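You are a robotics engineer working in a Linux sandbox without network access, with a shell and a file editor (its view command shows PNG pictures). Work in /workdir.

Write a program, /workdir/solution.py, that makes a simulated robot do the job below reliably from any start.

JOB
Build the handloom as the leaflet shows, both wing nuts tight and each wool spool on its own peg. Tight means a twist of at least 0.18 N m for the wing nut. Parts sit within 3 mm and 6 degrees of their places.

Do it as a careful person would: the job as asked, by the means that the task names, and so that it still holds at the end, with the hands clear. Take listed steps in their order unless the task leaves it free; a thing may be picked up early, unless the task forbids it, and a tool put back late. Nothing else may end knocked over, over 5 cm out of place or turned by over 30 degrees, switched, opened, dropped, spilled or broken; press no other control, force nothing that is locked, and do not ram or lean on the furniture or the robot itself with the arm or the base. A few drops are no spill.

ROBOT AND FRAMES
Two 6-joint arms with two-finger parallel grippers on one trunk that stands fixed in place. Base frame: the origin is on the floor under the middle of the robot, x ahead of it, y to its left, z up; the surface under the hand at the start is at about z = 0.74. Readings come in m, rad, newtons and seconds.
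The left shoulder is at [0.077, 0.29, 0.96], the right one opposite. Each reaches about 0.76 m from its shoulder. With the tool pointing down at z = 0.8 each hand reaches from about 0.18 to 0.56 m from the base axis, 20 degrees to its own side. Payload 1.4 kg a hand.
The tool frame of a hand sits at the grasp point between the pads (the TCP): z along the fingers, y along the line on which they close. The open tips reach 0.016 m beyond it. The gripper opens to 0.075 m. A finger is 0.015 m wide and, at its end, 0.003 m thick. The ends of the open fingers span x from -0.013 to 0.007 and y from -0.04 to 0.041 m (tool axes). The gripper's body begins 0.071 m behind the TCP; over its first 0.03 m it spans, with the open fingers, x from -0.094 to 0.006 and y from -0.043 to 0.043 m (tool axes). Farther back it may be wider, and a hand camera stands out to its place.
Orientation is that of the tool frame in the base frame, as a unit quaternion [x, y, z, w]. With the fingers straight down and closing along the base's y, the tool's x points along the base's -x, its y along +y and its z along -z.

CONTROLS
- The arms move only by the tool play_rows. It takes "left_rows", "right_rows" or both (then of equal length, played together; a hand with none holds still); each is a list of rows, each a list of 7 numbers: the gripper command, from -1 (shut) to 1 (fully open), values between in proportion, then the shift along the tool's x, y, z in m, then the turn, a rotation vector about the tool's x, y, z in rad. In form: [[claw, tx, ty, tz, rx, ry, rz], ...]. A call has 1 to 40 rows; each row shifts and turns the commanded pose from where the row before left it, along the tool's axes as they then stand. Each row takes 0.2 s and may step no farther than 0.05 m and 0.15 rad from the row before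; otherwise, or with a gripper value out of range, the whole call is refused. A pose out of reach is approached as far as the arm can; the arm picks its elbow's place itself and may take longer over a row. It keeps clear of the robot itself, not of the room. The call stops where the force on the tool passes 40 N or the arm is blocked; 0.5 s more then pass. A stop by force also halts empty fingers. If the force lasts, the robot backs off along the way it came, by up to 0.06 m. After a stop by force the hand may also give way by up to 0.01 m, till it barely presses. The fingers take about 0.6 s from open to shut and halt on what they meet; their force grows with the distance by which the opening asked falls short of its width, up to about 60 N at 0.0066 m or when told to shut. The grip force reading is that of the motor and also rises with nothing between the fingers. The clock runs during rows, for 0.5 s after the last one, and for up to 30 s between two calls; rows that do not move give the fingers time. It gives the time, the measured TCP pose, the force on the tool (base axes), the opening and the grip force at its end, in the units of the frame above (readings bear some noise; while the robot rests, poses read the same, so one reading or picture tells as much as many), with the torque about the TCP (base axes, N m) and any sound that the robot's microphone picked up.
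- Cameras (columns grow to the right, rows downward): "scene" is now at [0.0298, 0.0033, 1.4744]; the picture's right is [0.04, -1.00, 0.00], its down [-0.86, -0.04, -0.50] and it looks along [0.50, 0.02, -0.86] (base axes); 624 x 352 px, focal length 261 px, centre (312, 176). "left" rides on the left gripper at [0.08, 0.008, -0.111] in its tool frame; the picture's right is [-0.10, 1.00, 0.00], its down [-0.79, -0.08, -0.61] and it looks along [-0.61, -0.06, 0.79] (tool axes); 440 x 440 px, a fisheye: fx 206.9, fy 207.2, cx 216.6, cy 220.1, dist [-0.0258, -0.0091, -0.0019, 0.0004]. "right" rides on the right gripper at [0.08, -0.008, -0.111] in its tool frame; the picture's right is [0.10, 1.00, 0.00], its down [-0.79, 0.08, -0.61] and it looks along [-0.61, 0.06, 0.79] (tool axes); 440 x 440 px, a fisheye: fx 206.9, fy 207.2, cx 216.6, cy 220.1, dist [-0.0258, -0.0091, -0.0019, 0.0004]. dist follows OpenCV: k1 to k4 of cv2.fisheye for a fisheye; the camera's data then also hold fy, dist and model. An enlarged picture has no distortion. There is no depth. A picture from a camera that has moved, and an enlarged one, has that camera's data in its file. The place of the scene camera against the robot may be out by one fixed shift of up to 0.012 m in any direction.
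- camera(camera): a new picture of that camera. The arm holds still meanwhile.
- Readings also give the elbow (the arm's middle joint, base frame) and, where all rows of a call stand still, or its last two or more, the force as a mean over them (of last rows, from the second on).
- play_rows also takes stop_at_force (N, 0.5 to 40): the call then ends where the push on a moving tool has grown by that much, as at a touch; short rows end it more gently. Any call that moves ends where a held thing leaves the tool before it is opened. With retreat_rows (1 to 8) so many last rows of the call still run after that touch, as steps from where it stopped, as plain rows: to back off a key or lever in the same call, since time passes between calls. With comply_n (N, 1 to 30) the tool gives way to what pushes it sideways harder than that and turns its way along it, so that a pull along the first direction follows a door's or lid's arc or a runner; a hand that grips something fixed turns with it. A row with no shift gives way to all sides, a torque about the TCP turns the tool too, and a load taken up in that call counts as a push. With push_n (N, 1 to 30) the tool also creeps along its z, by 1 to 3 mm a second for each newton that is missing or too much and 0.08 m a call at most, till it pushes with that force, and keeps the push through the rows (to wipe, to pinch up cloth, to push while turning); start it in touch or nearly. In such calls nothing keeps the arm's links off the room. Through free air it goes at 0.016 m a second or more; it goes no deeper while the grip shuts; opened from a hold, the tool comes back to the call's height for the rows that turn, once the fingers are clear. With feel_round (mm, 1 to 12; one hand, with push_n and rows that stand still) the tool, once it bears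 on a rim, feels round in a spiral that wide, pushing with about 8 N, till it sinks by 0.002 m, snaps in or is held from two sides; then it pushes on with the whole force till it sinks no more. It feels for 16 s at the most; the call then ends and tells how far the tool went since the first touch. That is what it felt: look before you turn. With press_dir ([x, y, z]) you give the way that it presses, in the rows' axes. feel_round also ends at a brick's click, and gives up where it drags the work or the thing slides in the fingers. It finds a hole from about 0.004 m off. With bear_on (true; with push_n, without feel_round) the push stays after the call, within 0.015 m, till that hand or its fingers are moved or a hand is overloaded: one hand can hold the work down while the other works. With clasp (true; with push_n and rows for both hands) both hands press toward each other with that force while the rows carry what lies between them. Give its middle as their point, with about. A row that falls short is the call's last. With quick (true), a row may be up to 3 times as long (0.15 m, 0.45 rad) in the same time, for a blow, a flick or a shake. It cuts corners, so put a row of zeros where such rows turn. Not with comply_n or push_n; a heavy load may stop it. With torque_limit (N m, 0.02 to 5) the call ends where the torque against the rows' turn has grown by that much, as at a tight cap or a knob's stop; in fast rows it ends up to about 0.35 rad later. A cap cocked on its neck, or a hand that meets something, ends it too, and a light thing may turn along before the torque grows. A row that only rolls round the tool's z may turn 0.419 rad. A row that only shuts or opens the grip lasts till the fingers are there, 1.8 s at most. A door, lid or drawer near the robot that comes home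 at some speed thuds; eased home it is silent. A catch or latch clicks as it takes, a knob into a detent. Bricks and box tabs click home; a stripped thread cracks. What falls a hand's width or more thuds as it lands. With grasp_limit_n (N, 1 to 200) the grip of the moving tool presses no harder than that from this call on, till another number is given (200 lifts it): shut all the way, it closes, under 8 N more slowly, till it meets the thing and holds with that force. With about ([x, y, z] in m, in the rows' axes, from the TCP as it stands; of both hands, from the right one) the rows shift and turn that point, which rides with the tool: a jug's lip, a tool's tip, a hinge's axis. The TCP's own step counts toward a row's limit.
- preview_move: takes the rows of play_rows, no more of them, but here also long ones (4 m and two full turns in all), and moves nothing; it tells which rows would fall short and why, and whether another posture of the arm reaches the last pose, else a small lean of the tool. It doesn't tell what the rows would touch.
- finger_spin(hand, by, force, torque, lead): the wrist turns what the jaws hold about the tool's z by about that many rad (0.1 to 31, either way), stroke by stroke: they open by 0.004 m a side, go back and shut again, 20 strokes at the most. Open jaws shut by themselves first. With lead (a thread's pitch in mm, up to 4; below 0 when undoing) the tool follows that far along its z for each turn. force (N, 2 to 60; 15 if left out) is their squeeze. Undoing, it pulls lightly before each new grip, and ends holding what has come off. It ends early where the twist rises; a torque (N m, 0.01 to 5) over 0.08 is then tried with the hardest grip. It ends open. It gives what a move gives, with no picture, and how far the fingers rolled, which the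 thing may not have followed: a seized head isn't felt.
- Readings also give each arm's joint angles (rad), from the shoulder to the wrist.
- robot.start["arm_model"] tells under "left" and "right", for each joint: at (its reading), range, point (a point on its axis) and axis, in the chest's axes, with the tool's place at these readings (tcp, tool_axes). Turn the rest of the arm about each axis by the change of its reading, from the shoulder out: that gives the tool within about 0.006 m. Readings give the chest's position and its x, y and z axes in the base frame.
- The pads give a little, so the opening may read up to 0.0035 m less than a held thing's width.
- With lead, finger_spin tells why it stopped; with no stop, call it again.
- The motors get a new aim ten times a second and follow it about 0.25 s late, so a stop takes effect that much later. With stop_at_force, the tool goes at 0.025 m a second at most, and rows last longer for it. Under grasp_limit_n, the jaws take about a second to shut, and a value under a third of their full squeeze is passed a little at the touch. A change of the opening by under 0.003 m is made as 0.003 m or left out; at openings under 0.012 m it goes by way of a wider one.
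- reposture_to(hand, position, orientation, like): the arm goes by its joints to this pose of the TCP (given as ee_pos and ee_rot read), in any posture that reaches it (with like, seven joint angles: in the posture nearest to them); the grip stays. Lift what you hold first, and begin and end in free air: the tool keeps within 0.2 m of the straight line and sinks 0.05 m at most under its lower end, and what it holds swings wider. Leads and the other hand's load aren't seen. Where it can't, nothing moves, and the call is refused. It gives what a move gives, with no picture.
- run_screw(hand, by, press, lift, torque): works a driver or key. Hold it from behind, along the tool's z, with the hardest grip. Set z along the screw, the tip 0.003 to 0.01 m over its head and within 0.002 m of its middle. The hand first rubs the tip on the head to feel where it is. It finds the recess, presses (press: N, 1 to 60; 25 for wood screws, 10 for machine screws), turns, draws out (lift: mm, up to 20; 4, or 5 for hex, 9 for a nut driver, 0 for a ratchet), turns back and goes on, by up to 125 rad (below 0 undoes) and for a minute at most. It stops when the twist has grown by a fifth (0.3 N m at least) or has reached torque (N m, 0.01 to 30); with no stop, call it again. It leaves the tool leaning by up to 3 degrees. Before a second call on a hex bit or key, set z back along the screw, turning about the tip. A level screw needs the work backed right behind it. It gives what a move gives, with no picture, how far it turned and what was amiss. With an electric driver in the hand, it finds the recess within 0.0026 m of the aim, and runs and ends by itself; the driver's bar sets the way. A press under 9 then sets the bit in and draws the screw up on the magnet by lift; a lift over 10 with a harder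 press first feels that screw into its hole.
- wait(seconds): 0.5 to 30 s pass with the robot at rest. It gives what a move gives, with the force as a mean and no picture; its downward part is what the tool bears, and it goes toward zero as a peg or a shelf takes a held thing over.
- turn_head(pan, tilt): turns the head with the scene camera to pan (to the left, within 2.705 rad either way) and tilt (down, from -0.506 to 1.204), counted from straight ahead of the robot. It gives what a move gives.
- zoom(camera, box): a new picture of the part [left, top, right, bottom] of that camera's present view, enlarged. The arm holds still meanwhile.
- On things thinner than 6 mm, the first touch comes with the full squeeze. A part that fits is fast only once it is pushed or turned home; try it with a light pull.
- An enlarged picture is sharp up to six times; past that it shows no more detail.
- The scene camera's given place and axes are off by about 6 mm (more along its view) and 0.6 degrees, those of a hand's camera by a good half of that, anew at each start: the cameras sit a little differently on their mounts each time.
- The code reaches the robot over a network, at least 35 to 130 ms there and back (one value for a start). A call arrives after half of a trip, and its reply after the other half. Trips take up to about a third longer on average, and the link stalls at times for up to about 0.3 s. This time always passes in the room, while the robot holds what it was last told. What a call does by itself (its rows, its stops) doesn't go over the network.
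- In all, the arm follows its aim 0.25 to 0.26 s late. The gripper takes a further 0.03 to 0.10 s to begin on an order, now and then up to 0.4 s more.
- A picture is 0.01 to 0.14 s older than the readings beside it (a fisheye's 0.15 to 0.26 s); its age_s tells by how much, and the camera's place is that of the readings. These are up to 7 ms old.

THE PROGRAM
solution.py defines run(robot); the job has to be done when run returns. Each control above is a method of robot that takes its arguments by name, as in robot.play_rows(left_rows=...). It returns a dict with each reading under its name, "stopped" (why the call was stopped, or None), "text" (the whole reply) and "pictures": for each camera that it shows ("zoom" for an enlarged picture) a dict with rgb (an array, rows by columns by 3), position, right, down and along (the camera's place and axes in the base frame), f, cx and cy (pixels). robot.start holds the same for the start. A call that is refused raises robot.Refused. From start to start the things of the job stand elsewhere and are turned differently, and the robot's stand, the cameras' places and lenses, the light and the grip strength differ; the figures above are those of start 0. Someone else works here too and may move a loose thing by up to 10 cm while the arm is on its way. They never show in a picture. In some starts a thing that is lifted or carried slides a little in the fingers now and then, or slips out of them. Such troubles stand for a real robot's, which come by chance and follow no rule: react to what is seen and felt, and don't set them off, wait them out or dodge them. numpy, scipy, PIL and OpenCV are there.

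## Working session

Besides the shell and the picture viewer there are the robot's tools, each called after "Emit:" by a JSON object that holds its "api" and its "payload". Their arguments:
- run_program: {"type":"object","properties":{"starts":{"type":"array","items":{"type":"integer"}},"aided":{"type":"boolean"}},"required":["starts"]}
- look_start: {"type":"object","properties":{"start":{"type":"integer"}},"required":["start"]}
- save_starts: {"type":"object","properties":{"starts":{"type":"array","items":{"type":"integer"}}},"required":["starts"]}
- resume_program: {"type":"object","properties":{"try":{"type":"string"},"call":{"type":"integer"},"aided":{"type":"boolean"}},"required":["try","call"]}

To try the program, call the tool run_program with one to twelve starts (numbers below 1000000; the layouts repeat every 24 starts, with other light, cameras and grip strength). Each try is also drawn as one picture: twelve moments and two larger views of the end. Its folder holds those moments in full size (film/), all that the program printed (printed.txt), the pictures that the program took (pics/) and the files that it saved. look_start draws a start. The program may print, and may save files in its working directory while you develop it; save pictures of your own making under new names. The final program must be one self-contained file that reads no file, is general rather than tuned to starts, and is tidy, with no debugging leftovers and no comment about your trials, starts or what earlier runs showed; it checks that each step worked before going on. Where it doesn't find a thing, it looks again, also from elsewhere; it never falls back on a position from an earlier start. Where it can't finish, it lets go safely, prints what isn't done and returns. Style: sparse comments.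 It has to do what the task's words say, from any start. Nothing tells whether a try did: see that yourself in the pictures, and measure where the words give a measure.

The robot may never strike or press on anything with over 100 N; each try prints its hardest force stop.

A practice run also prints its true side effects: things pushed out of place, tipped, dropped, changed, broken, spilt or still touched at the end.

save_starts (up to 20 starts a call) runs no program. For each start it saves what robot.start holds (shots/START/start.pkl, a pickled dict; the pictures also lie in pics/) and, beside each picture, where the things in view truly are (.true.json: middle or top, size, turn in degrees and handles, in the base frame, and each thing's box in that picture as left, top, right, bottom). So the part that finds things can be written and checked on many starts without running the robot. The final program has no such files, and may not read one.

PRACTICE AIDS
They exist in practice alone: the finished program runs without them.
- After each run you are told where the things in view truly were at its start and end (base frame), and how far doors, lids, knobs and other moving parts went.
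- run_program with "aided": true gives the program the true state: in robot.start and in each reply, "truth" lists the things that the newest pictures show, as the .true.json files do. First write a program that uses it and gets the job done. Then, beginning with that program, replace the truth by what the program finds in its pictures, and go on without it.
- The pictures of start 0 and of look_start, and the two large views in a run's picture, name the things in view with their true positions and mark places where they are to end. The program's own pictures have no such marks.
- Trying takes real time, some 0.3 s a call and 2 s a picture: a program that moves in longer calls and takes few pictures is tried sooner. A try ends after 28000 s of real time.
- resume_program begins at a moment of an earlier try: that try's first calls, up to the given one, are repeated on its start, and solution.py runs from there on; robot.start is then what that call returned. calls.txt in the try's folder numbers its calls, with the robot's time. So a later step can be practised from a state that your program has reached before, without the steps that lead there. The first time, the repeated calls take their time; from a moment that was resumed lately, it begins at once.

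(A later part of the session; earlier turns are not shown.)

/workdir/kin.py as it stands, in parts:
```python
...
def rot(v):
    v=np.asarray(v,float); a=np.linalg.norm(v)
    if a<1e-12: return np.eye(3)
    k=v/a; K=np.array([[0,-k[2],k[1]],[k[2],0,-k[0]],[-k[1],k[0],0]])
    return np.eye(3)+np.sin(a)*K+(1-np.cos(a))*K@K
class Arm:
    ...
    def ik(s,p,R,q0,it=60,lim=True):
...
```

View /workdir/v/a.png

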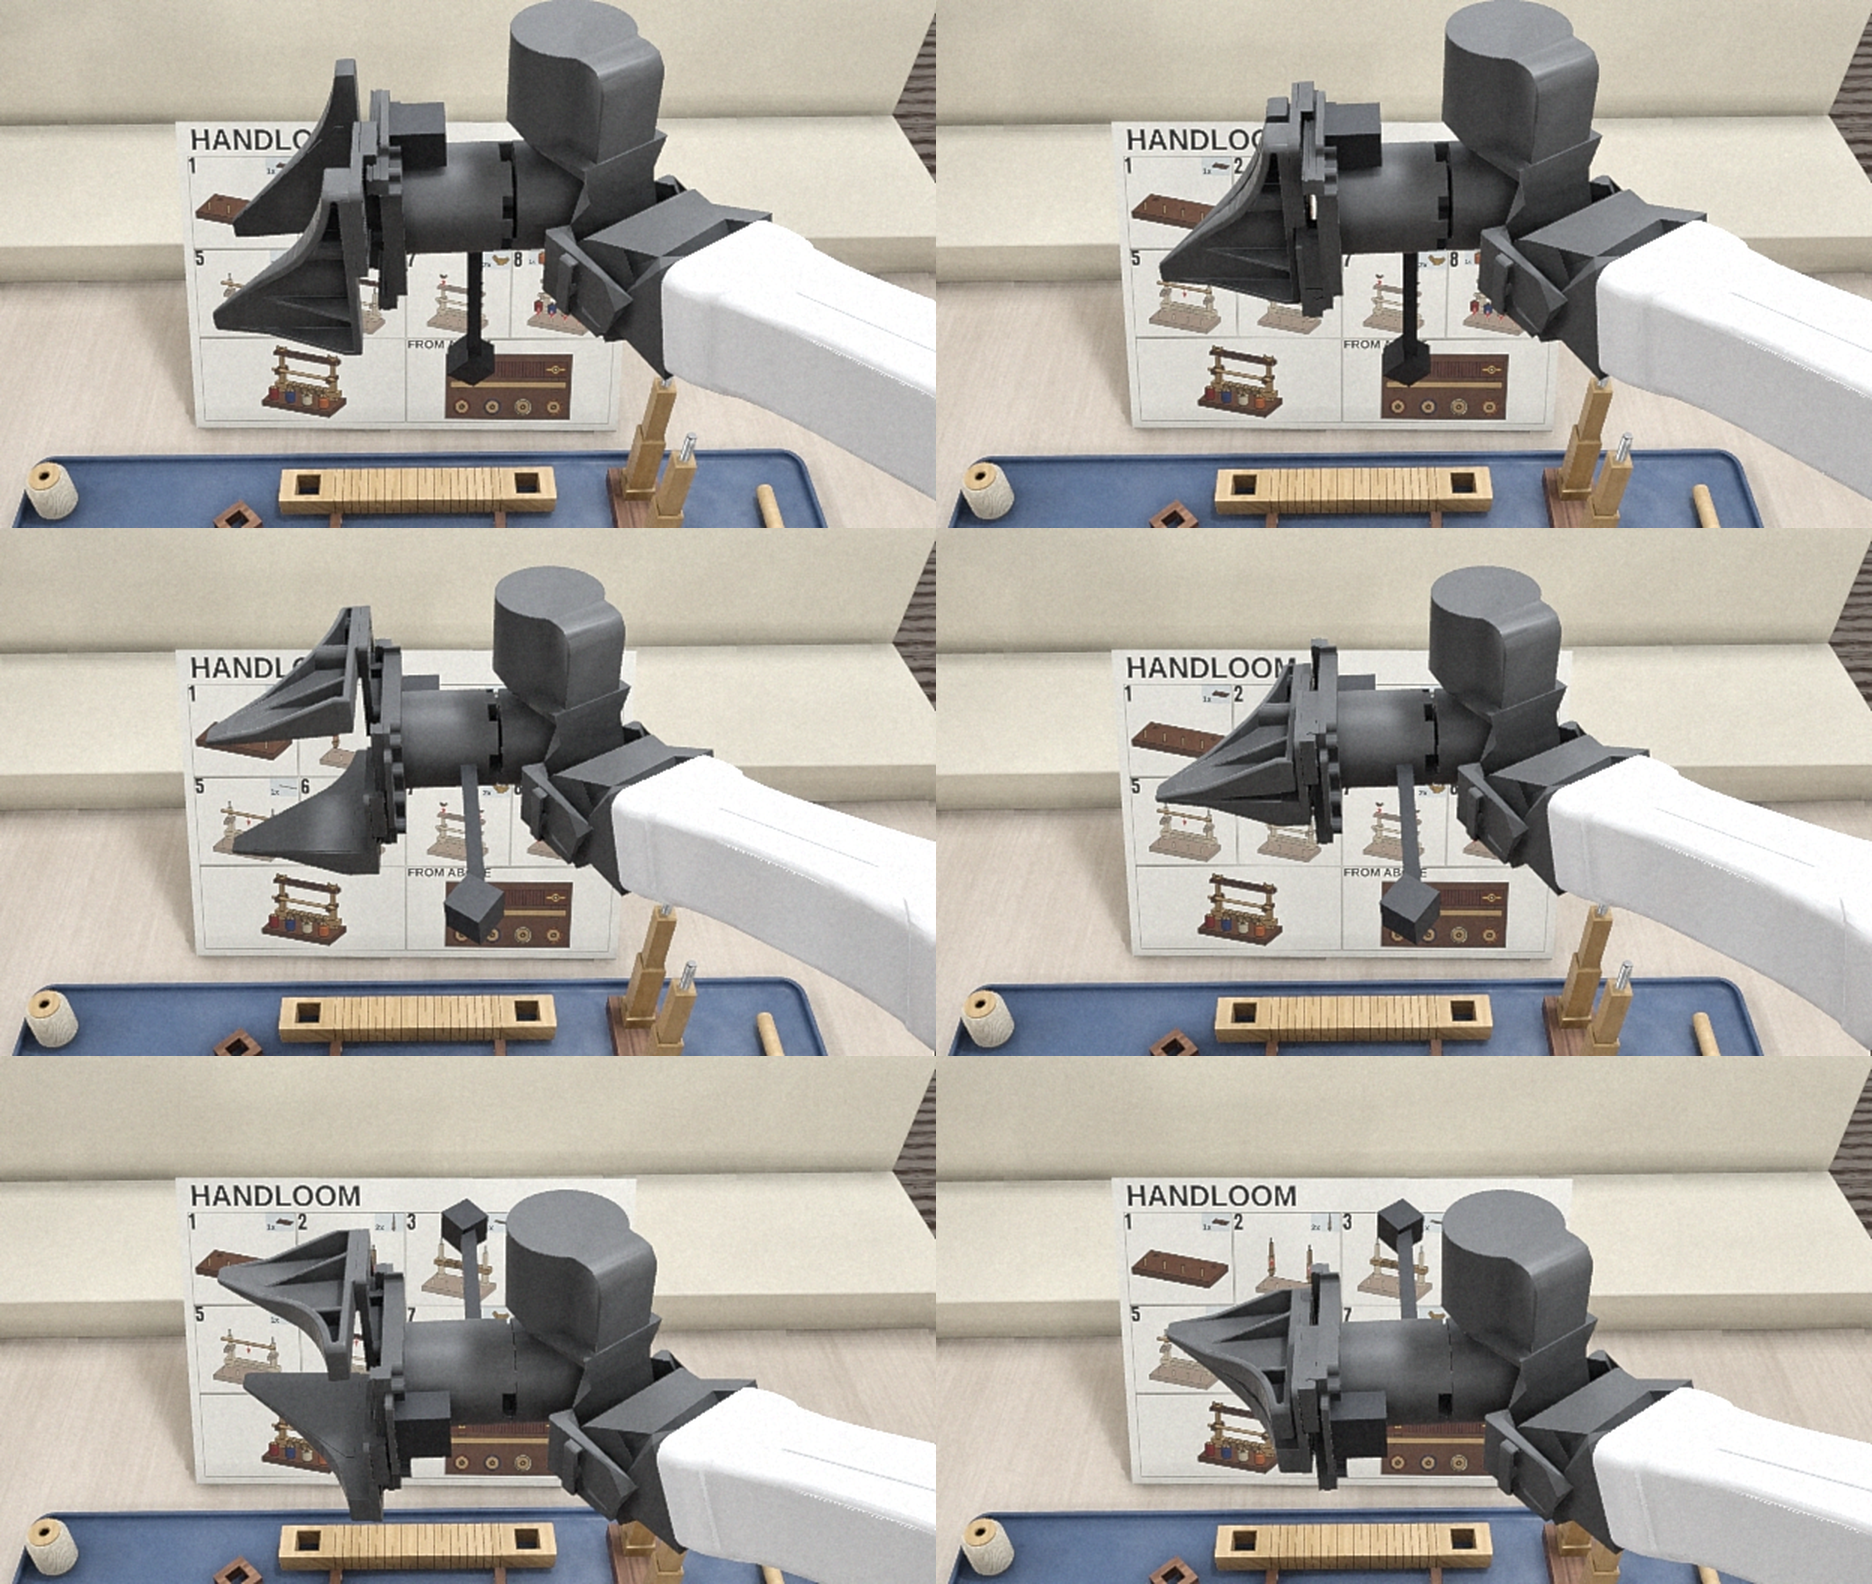

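```bash
cd /workdir; cat > solution.py <<'E'
import numpy as np, pickle, time, os, sys
sys.path.insert(0,'/workdir')
from kin import *
DOWN=np.diag([-1.,1,-1])
def run(robot):
    log=[]
    rng=np.random.default_rng(1)
    def rec(tag,r):
        r.pop('truth',None); log.append((tag,r)); return r
    arms={h:Arm(robot.start['arm_model'][h]) for h in ('left','right')}
    rec('start',robot.start)
    def go(h,p,R):
        return robot.reposture_to(hand=h,position=list(p),orientation=list(Rot.from_matrix(R).as_quat()))
    go('left',[0.25,0.5,1.0],DOWN);go('right',[0.25,-0.5,1.0],DOWN)
    robot.turn_head(pan=0.0,tilt=1.0)
    rec('scene',robot.camera(camera='scene'))
    rec('scenez',robot.zoom(camera='scene',box=[170,100,460,264]))
    for h,sg in (('right',-1),('left',1)):
        a=arms[h]
        # small steps
        p=np.array([0.36,sg*0.14,1.03]);R=rot([0,-0.4,0])@DOWN
        r=go(h,p,R); rec(('step',h,p.copy(),R.copy()),robot.wait(seconds=0.5))
        seq=[]
        for ax in range(3):
            for s in (1,-1):
                for k in range(8):
                    d=np.zeros(6);d[ax]=s*0.002;seq.append(d)
        for ax in range(3,6):
            for s in (1,-1):
                for k in range(6):
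                    d=np.zeros(6);d[ax]=s*0.01;seq.append(d)
        for k in range(20): seq.append(np.r_[rng.normal(0,0.006,3),rng.normal(0,0.015,3)])
        for d in seq:
            row=[1]+list(R.T@d[:3])+list(R.T@d[3:])
            p=p+d[:3];R=rot(d[3:])@R
            r=robot.play_rows(**{h+'_rows':[row]})
            rec(('step',h,p.copy(),R.copy()),r)
        rec(('step',h,p.copy(),R.copy()),robot.wait(seconds=3))
        n=0
        while n<22:
            p=np.array([rng.uniform(0.28,0.45),sg*rng.uniform(-0.05,0.2),rng.uniform(1.0,1.04)])
            head=np.arctan2(p[1]-sg*0.3,p[0]-0.06)+rng.uniform(-0.6,0.6)
            R=rot([0,0,head])@rot([0,-rng.uniform(0,0.5),0])@rot([0,0,rng.uniform(-1.5,1.5)])@DOWN
            q,e=a.ik(p,R,[0,0.5,1.4,1.0,1.57,0])
            if e>1e-4 or (q>a.hi-0.15).any() or (q<a.lo+0.15).any(): continue
            try: go(h,p,R)
            except robot.Refused as ex: print('refused',p,q,ex); continue
            robot.wait(seconds=0.5)
            rec(('fish',h,p,R),robot.camera(camera=h)); n+=1
        go(h,[0.25,sg*0.5,1.0],DOWN)
    pickle.dump(log,open('log.pkl','wb'))
E
```

```text
(no output)
```

Emit:
{"api": "run_program", "payload": {"starts": [0]}}

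```text
start 0: the program ran to its end; ended at 283 s after 353 calls; force stops 0; side effects: none; picture: runs/007_start0/film.png
truly, at the start (base frame, m): loom post middle [0.454, -0.19, 0.846], turned -90.0 degrees; forked bracket middle [0.488, 0.186, 0.756], turned -136.0 degrees; loom post middle [0.526, -0.19, 0.846], turned -90.0 degrees; forked bracket middle [0.446, 0.342, 0.756], turned 96.0 degrees; thick lower beam middle [0.528, 0.01, 0.765], turned -90.0 degrees; heddle rod middle [0.405, -0.309, 0.761], turned 0.0 degrees; dark top beam middle [0.458, 0.01, 0.762], turned -90.0 degrees; red wool spool middle [0.417, 0.285, 0.771], turned -95.0 degrees; blue wool spool middle [0.287, 0.35, 0.771], turned 112.0 degrees; cream wool spool middle [0.527, 0.345, 0.771], turned -80.0 degrees; orange wool spool middle [0.316, 0.278, 0.771], turned 155.0 degrees; wing nut middle [0.269, -0.184, 0.756], turned 97.0 degrees; wing nut middle [0.337, -0.199, 0.756], turned -147.0 degrees; loom base middle [0.33, 0.01, 0.774], turned -90.0 degrees; blue tray middle [0.405, 0.01, 0.753], turned -90.0 degrees; loom leaflet middle [0.71, 0.019, 0.873], turned -91.0 degrees
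truly, at the end (base frame, m): loom post middle [0.454, -0.19, 0.846], turned -90.0 degrees; forked bracket middle [0.488, 0.186, 0.756], turned -136.0 degrees; loom post middle [0.526, -0.19, 0.846], turned -90.0 degrees; forked bracket middle [0.446, 0.342, 0.756], turned 96.0 degrees; thick lower beam middle [0.528, 0.01, 0.765], turned -90.0 degrees; heddle rod middle [0.405, -0.309, 0.761], turned 0.0 degrees; dark top beam middle [0.458, 0.01, 0.762], turned -90.0 degrees; red wool spool middle [0.417, 0.285, 0.771], turned -95.0 degrees; blue wool spool middle [0.287, 0.35, 0.771], turned 112.0 degrees; cream wool spool middle [0.527, 0.345, 0.771], turned -80.0 degrees; orange wool spool middle [0.316, 0.278, 0.771], turned 155.0 degrees; wing nut middle [0.269, -0.184, 0.756], turned 97.0 degrees; wing nut middle [0.337, -0.199, 0.756], turned -147.0 degrees; brass weight of 500 g middle [0.5, 0.8, 0.779], turned 90.0 degrees
```

```bash
cd /workdir; python3 - <<'E'
from kin import *
import matplotlib
E
python3 - <<'E'
from kin import *
np.set_printoptions(precision=1,suppress=True,linewidth=170,floatmode='fixed')
L=pickle.load(open('runs/007_start0/log.pkl','rb'))
a=Arm(L[0][1]['arm_model']['right'])
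k=0
for t,r in L:
    if t[0]=='step' and t[1]=='right':
        q=np.array(r['right_joint angles'])[[0,1,3,4,5,6]]
        qc,e=a.ik(t[2],t[3],q)
        print(k,'cmd',(t[2]-[0.36,-0.14,1.03])*1000,'err',(np.array(r['right_ee_pos'])-t[2])*1000,'dq',(q-qc)*1000,'F',np.array(r['right_force']));k+=1
E
```

```text
0 cmd [0.0 0.0 0.0] err [-2.1 -1.6 -6.5] dq [-1.7 11.0  7.7  7.2 -4.5 -3.9] F [ 1.3  0.1 -0.1]
1 cmd [2.0 0.0 0.0] err [-3.2 -1.5 -5.4] dq [-0.5  6.4  9.9  7.2 -3.4 -0.9] F [-3.2 -1.9 -2.7]
2 cmd [4.0 0.0 0.0] err [-2.6 -0.8 -1.9] dq [-1.4 -0.2  6.2  7.0 -2.3  2.1] F [-2.7 -1.6 -2.1]
3 cmd [6.0 0.0 0.0] err [-3.6 -0.7 -0.7] dq [ 1.6 -6.8  8.5  6.9 -1.3  5.0] F [-3.7 -1.6 -2.0]
4 cmd [8.0 0.0 0.0] err [-4.2 -0.4  0.2] dq [  4.7 -11.4  11.0   6.6  -0.2   5.9] F [-4.1 -1.5 -2.7]
5 cmd [10.0  0.0  0.0] err [-4.3 -0.5 -0.4] dq [  2.7 -11.1  11.5   4.3  -1.2   6.8] F [-1.9  0.3 -1.0]
6 cmd [12.0  0.0  0.0] err [-4.7 -0.3 -1.0] dq [  5.6 -10.8  15.1   4.0  -0.1   9.6] F [-2.8 -1.5 -2.7]
7 cmd [14.0  0.0  0.0] err [-4.6 -0.7 -1.5] dq [  5.6 -10.5  16.7   3.6   0.9   9.4] F [-3.5  0.6 -4.0]
8 cmd [16.0  0.0  0.0] err [-3.6 -0.5 -0.1] dq [  2.5 -10.3  11.5   3.1   1.9  10.2] F [-3.5 -1.1 -2.7]
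9 cmd [14.0  0.0  0.0] err [-1.9 -0.1  0.1] dq [ 1.6 -3.5  3.7  3.6  0.9  7.4] F [-0.8  0.3 -0.9]
10 cmd [12.0  0.0  0.0] err [0.1 0.3 0.1] dq [ 0.6  3.2 -3.9  4.0  1.8  4.6] F [0.5 0.2 1.1]
11 cmd [10.0  0.0  0.0] err [1.8 0.8 0.2] dq [ -0.3   9.9 -11.5   4.3   0.8   1.8] F [2.4 2.1 1.2]
12 cmd [8.0 0.0 0.0] err [ 0.9  0.2 -3.5] dq [-2.3 14.6 -5.0  4.6 -0.2  0.9] F [4.9 2.7 2.3]
13 cmd [6.0 0.0 0.0] err [ 1.1 -0.7 -3.0] dq [-5.4 14.2 -5.5  4.9 -1.3 -2.0] F [6.4 2.8 3.5]
14 cmd [4.0 0.0 0.0] err [ 1.0 -1.1 -3.4] dq [-4.4 11.8 -3.8  5.0 -2.3 -2.9] F [7.6 2.1 4.3]
15 cmd [2.0 0.0 0.0] err [ 1.7 -0.4 -1.9] dq [-4.5 13.4 -9.1  5.2 -3.4 -4.9] F [4.4 1.3 1.5]
16 cmd [0.0 0.0 0.0] err [ 0.9 -0.1 -2.4] dq [-3.7 13.0 -8.3  5.2 -4.5 -3.9] F [6.5 3.2 5.7]
17 cmd [0.0 2.0 0.0] err [-0.2 -1.3 -2.7] dq [-6.1  8.8  0.5  5.7 -6.3 -7.0] F [1.6 0.3 1.2]
18 cmd [0.0 4.0 0.0] err [-0.4 -2.0 -2.9] dq [-7.4  4.5  5.3  2.1 -8.2 -9.2] F [-0.1 -1.4 -1.7]
19 cmd [0.0 6.0 0.0] err [-1.2 -2.5 -2.8] dq [-7.8  0.2  8.2  0.4 -8.0 -9.3] F [-1.0 -1.2 -2.2]
20 cmd [0.0 8.0 0.0] err [-0.1 -1.7  0.2] dq [-6.1 -4.1  3.1  0.8 -6.8 -8.4] F [-2.2 -2.2 -2.0]
21 cmd [ 0.0 10.0  0.0] err [-0.9 -1.6  0.4] dq [-4.4 -8.5  6.2 -0.9 -6.6 -6.5] F [-3.4 -1.6 -3.3]
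22 cmd [ 0.0 12.0  0.0] err [-1.0 -1.9  0.9] dq [-5.6 -9.9  9.2 -2.6 -6.3 -6.5] F [-3.9 -3.4 -3.3]
23 cmd [ 0.0 14.0  0.0] err [-0.9 -1.8  0.2] dq [ -5.8 -10.4  11.4  -4.3  -7.1  -8.5] F [-2.3 -2.9 -2.6]
24 cmd [ 0.0 16.0  0.0] err [-0.4 -1.2  1.3] dq [-4.0 -7.9  4.6 -3.1 -6.8 -6.5] F [-3.0 -3.7 -2.9]
25 cmd [ 0.0 14.0  0.0] err [-0.4  0.7  1.5] dq [ 1.2 -5.3  0.4 -1.3 -5.1 -1.5] F [1.2 0.0 0.7]
26 cmd [ 0.0 12.0  0.0] err [0.4 1.5 1.7] dq [ 1.4 -0.9 -5.7  0.4 -3.3  2.5] F [0.0 1.0 0.9]
27 cmd [ 0.0 10.0  0.0] err [0.3 3.3 1.9] dq [ 6.6  3.5 -9.8  2.1 -1.6  7.5] F [4.4 2.5 3.1]
28 cmd [0.0 8.0 0.0] err [0.0 4.3 0.7] dq [  9.9   7.9 -10.9   3.8   0.2  12.6] F [1.7 2.6 3.0]
29 cmd [0.0 6.0 0.0] err [ 0.8  3.3 -0.2] dq [  6.2  12.2 -14.8   5.4   0.0  11.7] F [1.9 3.2 2.1]
30 cmd [0.0 4.0 0.0] err [-0.1  2.9 -2.5] dq [ 8.6 13.5 -6.7  7.1  1.8 13.8] F [2.7 2.6 1.7]
31 cmd [0.0 2.0 0.0] err [-0.7  2.5 -3.0] dq [ 7.9 13.8 -6.5  6.7  3.7 14.0] F [3.6 2.6 3.4]
32 cmd [0.0 0.0 0.0] err [ 0.1  1.7 -3.8] dq [ 5.3 16.0 -4.3  5.2  5.5 12.1] F [4.0 2.8 2.6]
33 cmd [0.0 0.0 2.0] err [ 0.1  1.8 -5.7] dq [ 5.3 14.5  3.5 -1.0  5.5 12.1] F [ 1.8  0.7 -0.6]
34 cmd [0.0 0.0 4.0] err [ 0.2  1.4 -7.6] dq [ 5.3 12.9 13.3 -9.3  5.5 10.1] F [-3.2 -1.1 -3.7]
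35 cmd [0.0 0.0 6.0] err [ 0.8  1.6 -6.0] dq [  5.3  11.2   9.2 -10.6   5.5  10.1] F [-1.0 -0.2 -2.1]
36 cmd [0.0 0.0 8.0] err [ 0.5  1.1 -6.4] dq [  5.3   9.5  14.2 -10.9   5.5  10.1] F [-1.5 -0.2 -3.2]
37 cmd [ 0.0  0.0 10.0] err [ 0.5  1.0 -6.2] dq [  3.3   7.7  14.4 -12.2   5.5   8.1] F [-0.4 -0.6 -3.7]
38 cmd [ 0.0  0.0 12.0] err [ 0.4  1.6 -4.4] dq [ 5.3  5.9 10.6 -7.6  5.5 10.1] F [-1.7 -1.0 -3.3]
39 cmd [ 0.0  0.0 14.0] err [ 0.6  1.6 -3.2] dq [ 5.3  4.0  7.9 -9.9  5.5 10.1] F [-1.6 -0.5 -3.0]
40 cmd [ 0.0  0.0 16.0] err [ 0.8  1.1 -2.3] dq [ 3.3  2.0  6.3 -9.4  5.5  8.1] F [-2.6 -0.7 -2.7]
41 cmd [ 0.0  0.0 14.0] err [ 0.7  1.4 -0.3] dq [ 5.3  4.0 -4.1 -0.9  5.5 10.1] F [1.2 1.1 1.0]
42 cmd [ 0.0  0.0 12.0] err [0.7 1.4 1.6] dq [  5.3   5.9 -14.4   7.4   5.5  10.1] F [1.7 1.1 2.9]
43 cmd [ 0.0  0.0 10.0] err [0.3 0.9 0.5] dq [  3.3   7.8 -12.7  10.8   5.5   8.1] F [-0.8  0.5  0.8]
44 cmd [0.0 0.0 8.0] err [0.0 1.0 0.8] dq [  5.3   9.5 -13.8  14.1   5.5  10.1] F [3.1 3.2 3.0]
45 cmd [0.0 0.0 6.0] err [0.1 0.9 0.6] dq [  5.3  11.2 -16.8  15.4   5.5  10.1] F [3.1 2.8 4.0]
46 cmd [0.0 0.0 4.0] err [-0.3  1.2  0.3] dq [  5.3  12.9 -17.7  18.7   5.5  10.1] F [2.8 2.3 2.7]
47 cmd [0.0 0.0 2.0] err [-0.4  0.8 -0.5] dq [  5.3  13.5 -15.5  18.0   5.5  10.1] F [4.1 2.8 3.1]
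48 cmd [0.0 0.0 0.0] err [-0.1  0.9 -1.2] dq [  5.3  15.0 -15.3  15.2   5.5  10.1] F [3.9 2.8 2.1]
49 cmd [0.0 0.0 0.0] err [ 0.6  1.6 -1.2] dq [  6.0  19.8 -21.2  16.5   7.3   4.5] F [3.0 3.7 1.5]
50 cmd [0.0 0.0 0.0] err [ 0.5  1.0 -2.2] dq [  5.6  18.6 -16.0  13.8  11.0   5.9] F [1.8 1.9 2.2]
51 cmd [0.0 0.0 0.0] err [-0.2  1.4 -1.9] dq [  8.3  16.3 -12.9  13.1   8.8   9.1] F [0.9 0.6 1.3]
52 cmd [0.0 0.0 0.0] err [ 0.5  0.8 -2.7] dq [  4.0  18.0 -11.8  11.4   9.7   8.4] F [4.1 4.4 2.6]
53 cmd [0.0 0.0 0.0] err [ 0.6  0.8 -3.2] dq [ 3.7 17.6 -9.7  8.6  7.6  5.6] F [5.0 5.4 4.7]
54 cmd [0.0 0.0 0.0] err [ 1.3  0.2 -3.2] dq [ 1.5 15.2 -6.6  3.9  7.5  1.8] F [0.7 0.7 0.9]
55 cmd [0.0 0.0 0.0] err [ 1.1  0.4 -3.2] dq [ 0.7 10.6 -0.7 -2.4  0.6  0.6] F [1.4 0.8 0.5]
56 cmd [0.0 0.0 0.0] err [ 0.9  0.5 -3.3] dq [-1.0  6.0  5.2 -6.6 -2.3 -0.6] F [-1.6 -3.4 -3.2]
57 cmd [0.0 0.0 0.0] err [ 1.2  0.0 -3.2] dq [ -5.7   1.3  11.1 -12.9  -8.2  -1.9] F [-0.9 -1.4 -2.5]
58 cmd [0.0 0.0 0.0] err [ 0.0 -0.6 -0.7] dq [ -5.4  -1.4   5.0  -5.2 -10.0  -3.1] F [-1.5 -2.2 -2.4]
59 cmd [0.0 0.0 0.0] err [-0.1 -1.3  0.2] dq [ -6.0  -6.2   6.8  -4.5 -10.7  -4.5] F [-2.8 -3.8 -3.2]
60 cmd [0.0 0.0 0.0] err [-0.5 -0.1 -0.2] dq [ -3.7 -10.0  12.7 -10.8  -9.5  -3.9] F [-1.0 -3.9 -2.3]
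61 cmd [0.0 0.0 0.0] err [-0.6  0.0 -0.1] dq [ -1.0 -11.4  13.8 -11.0  -3.8  -5.0] F [-5.3 -4.8 -6.2]
62 cmd [0.0 0.0 0.0] err [-0.5 -0.1  0.0] dq [  1.7 -12.8  13.8 -14.2   1.7  -4.2] F [-5.1 -4.4 -5.4]
63 cmd [0.0 0.0 0.0] err [ 0.0 -0.2  0.2] dq [ -0.7 -12.2  15.0 -14.4   0.3  -3.3] F [-4.4 -2.4 -3.8]
64 cmd [0.0 0.0 0.0] err [-0.2  0.7  0.7] dq [ 4.9 -8.7  9.1 -9.6  5.8 -2.4] F [0.7 0.5 1.5]
65 cmd [0.0 0.0 0.0] err [-0.3  0.2  0.8] dq [ 4.5 -6.2  6.3 -5.8  5.3 -1.4] F [-1.7 -0.7 -2.1]
66 cmd [0.0 0.0 0.0] err [0.0 0.1 0.6] dq [  5.0  -7.8  10.6 -10.1  10.7  -0.4] F [-3.4 -2.0 -3.0]
67 cmd [0.0 0.0 0.0] err [0.5 0.2 1.0] dq [ 2.5 -1.2 -0.6 -0.8  5.3 -1.4] F [1.7 1.8 2.5]
68 cmd [0.0 0.0 0.0] err [0.5 0.4 0.8] dq [  1.9   9.3 -11.9  10.4   1.8  -2.3] F [0.7 0.1 1.9]
69 cmd [0.0 0.0 0.0] err [-0.1  0.4 -2.2] dq [ 0.3 11.8 -9.0  9.6 -1.7 -3.3] F [ 0.8  0.1 -0.1]
70 cmd [0.0 0.0 0.0] err [ 0.5  0.9 -2.0] dq [ -0.3  15.2 -13.1  10.8  -4.3  -2.2] F [3.9 1.9 2.2]
71 cmd [0.0 0.0 0.0] err [ 0.8 -1.2 -1.8] dq [-6.0 11.6 -9.2 10.0 -5.8 -5.0] F [5.9 5.2 3.5]
72 cmd [0.0 0.0 0.0] err [ 0.3 -0.8 -2.8] dq [-3.7 13.0 -6.3  8.2 -1.5 -3.9] F [5.2 2.2 2.7]
73 cmd [0.0 0.0 0.0] err [ 0.2 -1.4 -1.9] dq [-3.0  9.0 -2.6  7.5  1.2  2.3] F [5.4 1.5 2.1]
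74 cmd [0.0 0.0 0.0] err [ 0.4 -1.8 -2.1] dq [-4.3 10.0 -3.9  7.7  2.9  4.5] F [1.9 1.5 1.0]
75 cmd [0.0 0.0 0.0] err [ 0.3 -2.1 -2.3] dq [-3.7 11.0 -5.2  9.9  4.6  5.7] F [2.2 1.3 0.6]
76 cmd [0.0 0.0 0.0] err [ 0.1 -2.0 -2.3] dq [-1.0 12.0 -6.5 12.1  8.4 10.9] F [0.6 0.4 0.2]
77 cmd [0.0 0.0 0.0] err [ 0.0 -2.5 -2.3] dq [-2.3 12.9 -7.7 14.2  7.1  3.0] F [2.7 3.1 1.0]
78 cmd [0.0 0.0 0.0] err [-0.6 -1.4 -2.4] dq [-3.6  7.9 -2.9  9.2  1.9  6.2] F [2.6 0.5 1.3]
79 cmd [0.0 0.0 0.0] err [-0.6 -0.9 -2.9] dq [-0.3  5.9  5.3  2.2  0.1 -2.0] F [3.8 1.9 2.7]
80 cmd [0.0 0.0 0.0] err [-0.4 -1.5 -3.1] dq [-5.0  5.0  6.5  0.1 -3.6 -8.1] F [ 0.9  1.0 -1.2]
81 cmd [0.0 0.0 0.0] err [-0.3 -1.1 -3.1] dq [-5.7  4.0  7.8 -2.1 -7.4 -4.3] F [-2.7 -1.5 -3.1]
82 cmd [0.0 0.0 0.0] err [ 0.2  0.5 -1.4] dq [ -2.3   3.0   2.1  -2.3  -9.1 -13.5] F [-1.0 -2.5 -1.5]
83 cmd [0.0 0.0 0.0] err [ 0.4  0.5 -1.3] dq [ -3.0   2.0   3.4  -4.5  -9.8 -12.7] F [-0.6 -0.4 -0.6]
84 cmd [0.0 0.0 0.0] err [-0.4  0.2 -1.3] dq [ -3.7   1.0   2.7  -1.8 -13.5 -12.9] F [-1.7 -1.2 -2.2]
85 cmd [2.1 4.9 2.0] err [-0.2 -1.3 -0.5] dq [ -8.4 -14.2  18.1 -16.5 -11.5  -6.2] F [-3.3 -3.8 -3.1]
86 cmd [-1.1  8.4  4.2] err [ 0.1 -0.5 -1.4] dq [ -4.1  -6.3  15.5 -12.9  -4.9  -6.0] F [-2.2 -3.0 -2.0]
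87 cmd [-5.6  7.4  1.3] err [ 0.9  0.1 -4.3] dq [ 0.2 14.2  0.3  0.6  2.0 -4.5] F [5.7 2.8 2.4]
88 cmd [-10.3   5.9   1.3] err [ 2.9  0.5 -4.3] dq [-2.0 14.1  1.5 -9.7  3.4  4.7] F [2.2 1.4 0.2]
89 cmd [-26.5  -5.4   0.3] err [ 1.3  1.5 -1.4] dq [ 2.7  8.8 -3.4 -0.5  3.4  8.7] F [7.0 4.0 5.0]
90 cmd [-13.8 -12.1  -2.0] err [-3.1 -0.3  0.3] dq [  7.0 -10.7  11.1   2.7  10.6   5.4] F [-1.6  0.8 -0.2]
91 cmd [-16.9 -22.0  -1.0] err [-0.5  2.8 -4.6] dq [ 9.7 12.9  2.8 -1.0  7.0 13.8] F [6.2 5.2 3.8]
92 cmd [-17.3 -27.7  -1.6] err [-0.7  2.0 -2.8] dq [10.6  9.7 -0.6  2.9  7.6  9.1] F [0.8 1.5 0.0]
93 cmd [-13.8 -22.3   0.4] err [-1.4 -0.1  0.2] dq [  0.9 -16.2  16.6 -14.4  -1.5  -4.0] F [-4.9 -2.6 -3.9]
94 cmd [ -8.5 -28.8   5.8] err [-2.1  3.6 -1.1] dq [ 8.7 -4.0 10.0 -6.4 -3.9  9.2] F [-3.2 -1.7 -3.3]
95 cmd [ -8.2 -27.1  -0.1] err [-0.8  0.6  3.9] dq [  2.2 -10.7  -2.4   1.3  -0.2   1.2] F [-0.8 -1.4  0.5]
96 cmd [ -6.8 -22.6  -9.9] err [ 0.1 -1.7  5.5] dq [ -2.8  -8.7 -12.0  10.0   1.7  -3.7] F [2.1 0.1 3.3]
97 cmd [-11.6 -18.0  -8.4] err [ 0.8 -1.5 -0.1] dq [-5.8  4.6 -7.8  5.6 -1.2 -4.6] F [5.4 2.4 4.1]
98 cmd [-12.3 -20.7  -3.8] err [ 0.6 -0.3 -2.7] dq [ -5.1  15.2  -7.6   7.5  -8.1 -10.2] F [2.7 0.7 0.1]
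99 cmd [ -7.0 -16.6  -7.6] err [-3.2 -3.3  0.9] dq [ -4.7 -12.7   7.0   6.6  -3.4  -6.0] F [-2.5 -3.3 -2.1]
100 cmd [ -1.7 -15.1  -8.2] err [-1.2 -0.7 -0.3] dq [ -3.0  -9.8  13.9 -11.5  -9.5  -9.3] F [-3.0 -2.8 -3.8]
101 cmd [ -2.6 -14.9 -16.7] err [ 0.7 -0.8 -0.9] dq [-5.1  6.9 -4.5  3.3 -5.7 -4.9] F [4.3 1.6 2.3]
102 cmd [ -3.3 -10.9  -9.4] err [ 0.2 -2.6 -7.6] dq [ -9.6   9.2  17.4  -9.2  -8.0 -12.2] F [-1.3 -3.3 -4.8]
103 cmd [  7.2 -11.6 -13.6] err [-4.1 -1.1  0.5] dq [  1.9 -10.7   7.9   8.4  -0.9   3.6] F [-3.8 -2.8 -2.3]
104 cmd [  7.4 -11.5 -17.8] err [-0.4  0.5  0.6] dq [  2.2   7.4 -11.5  12.4   1.8   7.7] F [3.1 2.7 2.4]
105 cmd [  7.4 -11.5 -17.8] err [-0.4  0.3  0.4] dq [ 2.3  7.4 -9.5 12.5  1.9  7.7] F [1.7 1.3 2.5]Traceback (most recent call last):
  File "<stdin>", line 2, in <module>
ModuleNotFoundError: No module named 'matplotlib'
```

```bash
cd /workdir; cat > /tmp/bp.py <<'E'
import json,numpy as np
np.set_printoptions(precision=4,suppress=True)
def cam(n):
    j=json.load(open(f'runs/004_start0/pics/{n:03d}_zoom.json'));return j
def bp(n,u,v,z,off=(0,0)):
    j=cam(n);u=(u-off[0])/1.5;v=(v-off[1])/1.5
    d=np.array(j['along'])+np.array(j['right'])*(u-j['cx'])/j['f']+np.array(j['down'])*(v-j['cy'])/j['f']
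    p=np.array(j['position']);return p+d*(z-p[2])/d[2]
def hz(n,u,v,xy,off=(0,0)):
    zs=np.linspace(0.7,1.0,3001);e=[np.linalg.norm(bp(n,u,v,z,off)[:2]-xy[:2]) for z in zs];return zs[np.argmin(e)],min(e)
z=0.770
for n,(u,v) in dict(bl=(185,90),br=(828,85),fl=(146,456),fr=(872,450),s1=(243,148),s2=(283,148),s3=(240,185),s4=(281,185),t1=(731,145),t2=(771,145),t3=(733,182),t4=(774,182)).items(): print(n,bp(13,u,v,z))
print('plate bottom',hz(13,150,473,bp(13,146,456,z)))
for u,v in ((239,349),(418,347),(597,346),(776,346)): print('peg',bp(13,u,v,0.802))
o=(936,0)
for n,(u,v) in dict(bl=(1104,132),br=(1775,126),fl=(1098,206),fr=(1782,201),h1=(1141,143),h2=(1201,143),h3=(1137,194),h4=(1199,193),g1=(1678,139),g3=(1742,189)).items(): print('low',n,bp(14,u,v,0.776,o))
for n,(u,v) in dict(h1=(1143,341),h2=(1172,341),g1=(1710,336),g2=(1740,336),bl=(1090,302),fr=(1799,378)).items(): print('top',n,bp(14,u,v,0.770,o))
for n,(u,v) in dict(a=(1216,420),b=(1243,420),c=(1641,417),d=(1668,417)).items(): print('batten',n,bp(14,u,v,0.754,o))
o=(0,528)
for n,(u,v) in dict(bl=(394,746),br=(510,745),fl=(437,1027),fr=(565,1026)).items(): print('holder',n,bp(15,u,v,0.767,o))
c=bp(15,604,660,0.945,o);print('stud',c)
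for n,(u,v) in dict(a=(562,739),b=(613,739),c=(553,698),d=(515,858),e=(577,856),f=(466,977),g=(543,975),h=(462,998)).items(): 
    for z in (0.915,0.85,0.78): print('post',n,z,bp(15,u,v,z,o)-c,end=' ')
    print()
o=(0,1056)
for n,(u,v) in dict(a=(278,1359),b=(372,1353),c=(268,1438),d=(366,1431),h1=(299,1378),h2=(347,1375),h3=(294,1420),h4=(343,1416)).items(): print('br',n,bp(17,u,v,0.762,o))
for n,(u,v) in dict(a=(311,1269),b=(357,1266),c=(302,1331),d=(348,1329)).items(): print('prong',n,bp(17,u,v,0.767,o))
E
python3 /tmp/bp.py
```

```text
bl [0.4073 0.1323 0.77  ]
br [ 0.4103 -0.1385  0.77  ]
fl [0.2576 0.131  0.77  ]
fr [ 0.2603 -0.1388  0.77  ]
s1 [0.3811 0.1056 0.77  ]
s2 [0.3811 0.0891 0.77  ]
s3 [0.3648 0.1054 0.77  ]
s4 [0.3649 0.0887 0.77  ]
t1 [ 0.3829 -0.0955  0.77  ]
t2 [ 0.3829 -0.112   0.77  ]
t3 [ 0.3666 -0.0951  0.77  ]
t4 [ 0.3666 -0.1118  0.77  ]
plate bottom (np.float64(0.7515999999999999), np.float64(0.001297900806033054))
peg [0.2861 0.0955 0.802 ]
peg [0.287  0.0298 0.802 ]
peg [ 0.2876 -0.036   0.802 ]
peg [ 0.2877 -0.1018  0.802 ]
low bl [0.5464 0.1235 0.776 ]
low br [ 0.5497 -0.1273  0.776 ]
low fl [0.5133 0.1227 0.776 ]
low fr [ 0.5161 -0.1269  0.776 ]
low h1 [0.5414 0.1092 0.776 ]
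low h2 [0.5415 0.0869 0.776 ]
low h3 [0.5186 0.1089 0.776 ]
low h4 [0.5191 0.0862 0.776 ]
low g1 [ 0.5437 -0.0906  0.776 ]
low g3 [ 0.5213 -0.1127  0.776 ]
top h1 [0.4604 0.1027 0.77  ]
top h2 [0.4604 0.0925 0.77  ]
top g1 [ 0.4628 -0.0973  0.77  ]
top g2 [ 0.4629 -0.1079  0.77  ]
top bl [0.4763 0.1229 0.77  ]
top fr [ 0.4461 -0.1271  0.77  ]
batten a [0.4379 0.0768 0.754 ]
batten b [0.4379 0.0673 0.754 ]
batten c [ 0.4394 -0.0728  0.754 ]
batten d [ 0.4394 -0.0823  0.754 ]
holder bl [ 0.5552 -0.1806  0.767 ]
holder br [ 0.5557 -0.2245  0.767 ]
holder fl [ 0.4355 -0.1805  0.767 ]
holder fr [ 0.436  -0.2249  0.767 ]
stud [ 0.4588 -0.2012  0.945 ]
post a 0.915 [-0.0069  0.0069 -0.03  ] post a 0.85 [ 0.0399 -0.0152 -0.095 ] post a 0.78 [ 0.0904 -0.0391 -0.165 ] 
post b 0.915 [-0.0069 -0.0084 -0.03  ] post b 0.85 [ 0.04   -0.0323 -0.095 ] post b 0.78 [ 0.0904 -0.0581 -0.165 ] 
post c 0.915 [ 0.0085  0.0071 -0.03  ] post c 0.85 [ 0.0571 -0.0151 -0.095 ] post c 0.78 [ 0.1094 -0.0389 -0.165 ] 
post d 0.915 [-0.0494  0.0278 -0.03  ] post d 0.85 [-0.0074  0.008  -0.095 ] post d 0.78 [ 0.0378 -0.0133 -0.165 ] 
post e 0.915 [-0.0487  0.0097 -0.03  ] post e 0.85 [-0.0066 -0.0121 -0.095 ] post e 0.78 [ 0.0387 -0.0357 -0.165 ] 
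post f 0.915 [-0.0889  0.0477 -0.03  ] post f 0.85 [-0.0514  0.0302 -0.095 ] post f 0.78 [-0.011   0.0113 -0.165 ] 
post g 0.915 [-0.0882  0.0261 -0.03  ] post g 0.85 [-0.0506  0.0061 -0.095 ] post g 0.78 [-0.0101 -0.0154 -0.165 ] 
post h 0.915 [-0.0956  0.0498 -0.03  ] post h 0.85 [-0.0588  0.0325 -0.095 ] post h 0.78 [-0.0192  0.0139 -0.165 ] 
br a [0.4438 0.3442 0.762 ]
br b [0.4462 0.3118 0.762 ]
br c [0.4132 0.3396 0.762 ]
br d [0.4159 0.3067 0.762 ]
br h1 [0.4363 0.3349 0.762 ]
br h2 [0.4375 0.3185 0.762 ]
br h3 [0.42   0.3325 0.762 ]
br h4 [0.4216 0.316  0.762 ]
prong a [0.4775 0.3396 0.767 ]
prong b [0.4787 0.3234 0.767 ]
prong c [0.4521 0.3363 0.767 ]
prong d [0.453  0.3204 0.767 ]
```

```bash
cd /workdir; python3 - <<'E'
from PIL import Image
P='runs/004_start0/pics/'
def crop(f,box,s):
    i=Image.open(f).convert('RGB').crop(box);return i.resize((int(i.width*s),int(i.height*s)),Image.BICUBIC)
M=Image.new('RGB',(1800,1200))
M.paste(crop(P+'016_zoom.png',(220,40,340,140),5),(0,0))
M.paste(crop(P+'016_zoom.png',(220,190,340,290),5),(600,0))
M.paste(crop(P+'017_zoom.png',(455,65,605,195),4),(1200,0))
M.paste(crop(P+'017_zoom.png',(165,130,365,300),4),(0,520))
M.paste(crop(P+'009_zoom.png',(200,280,380,352),4),(800,520))
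M.paste(crop(P+'009_zoom.png',(420,110,560,200),4),(800,830))
M.paste(crop('runs/005_start0/pics/032_zoom.png',(300,0,440,140),3),(1380,780))
M.save('v/a.png')
E
```

```text
(no output)
```

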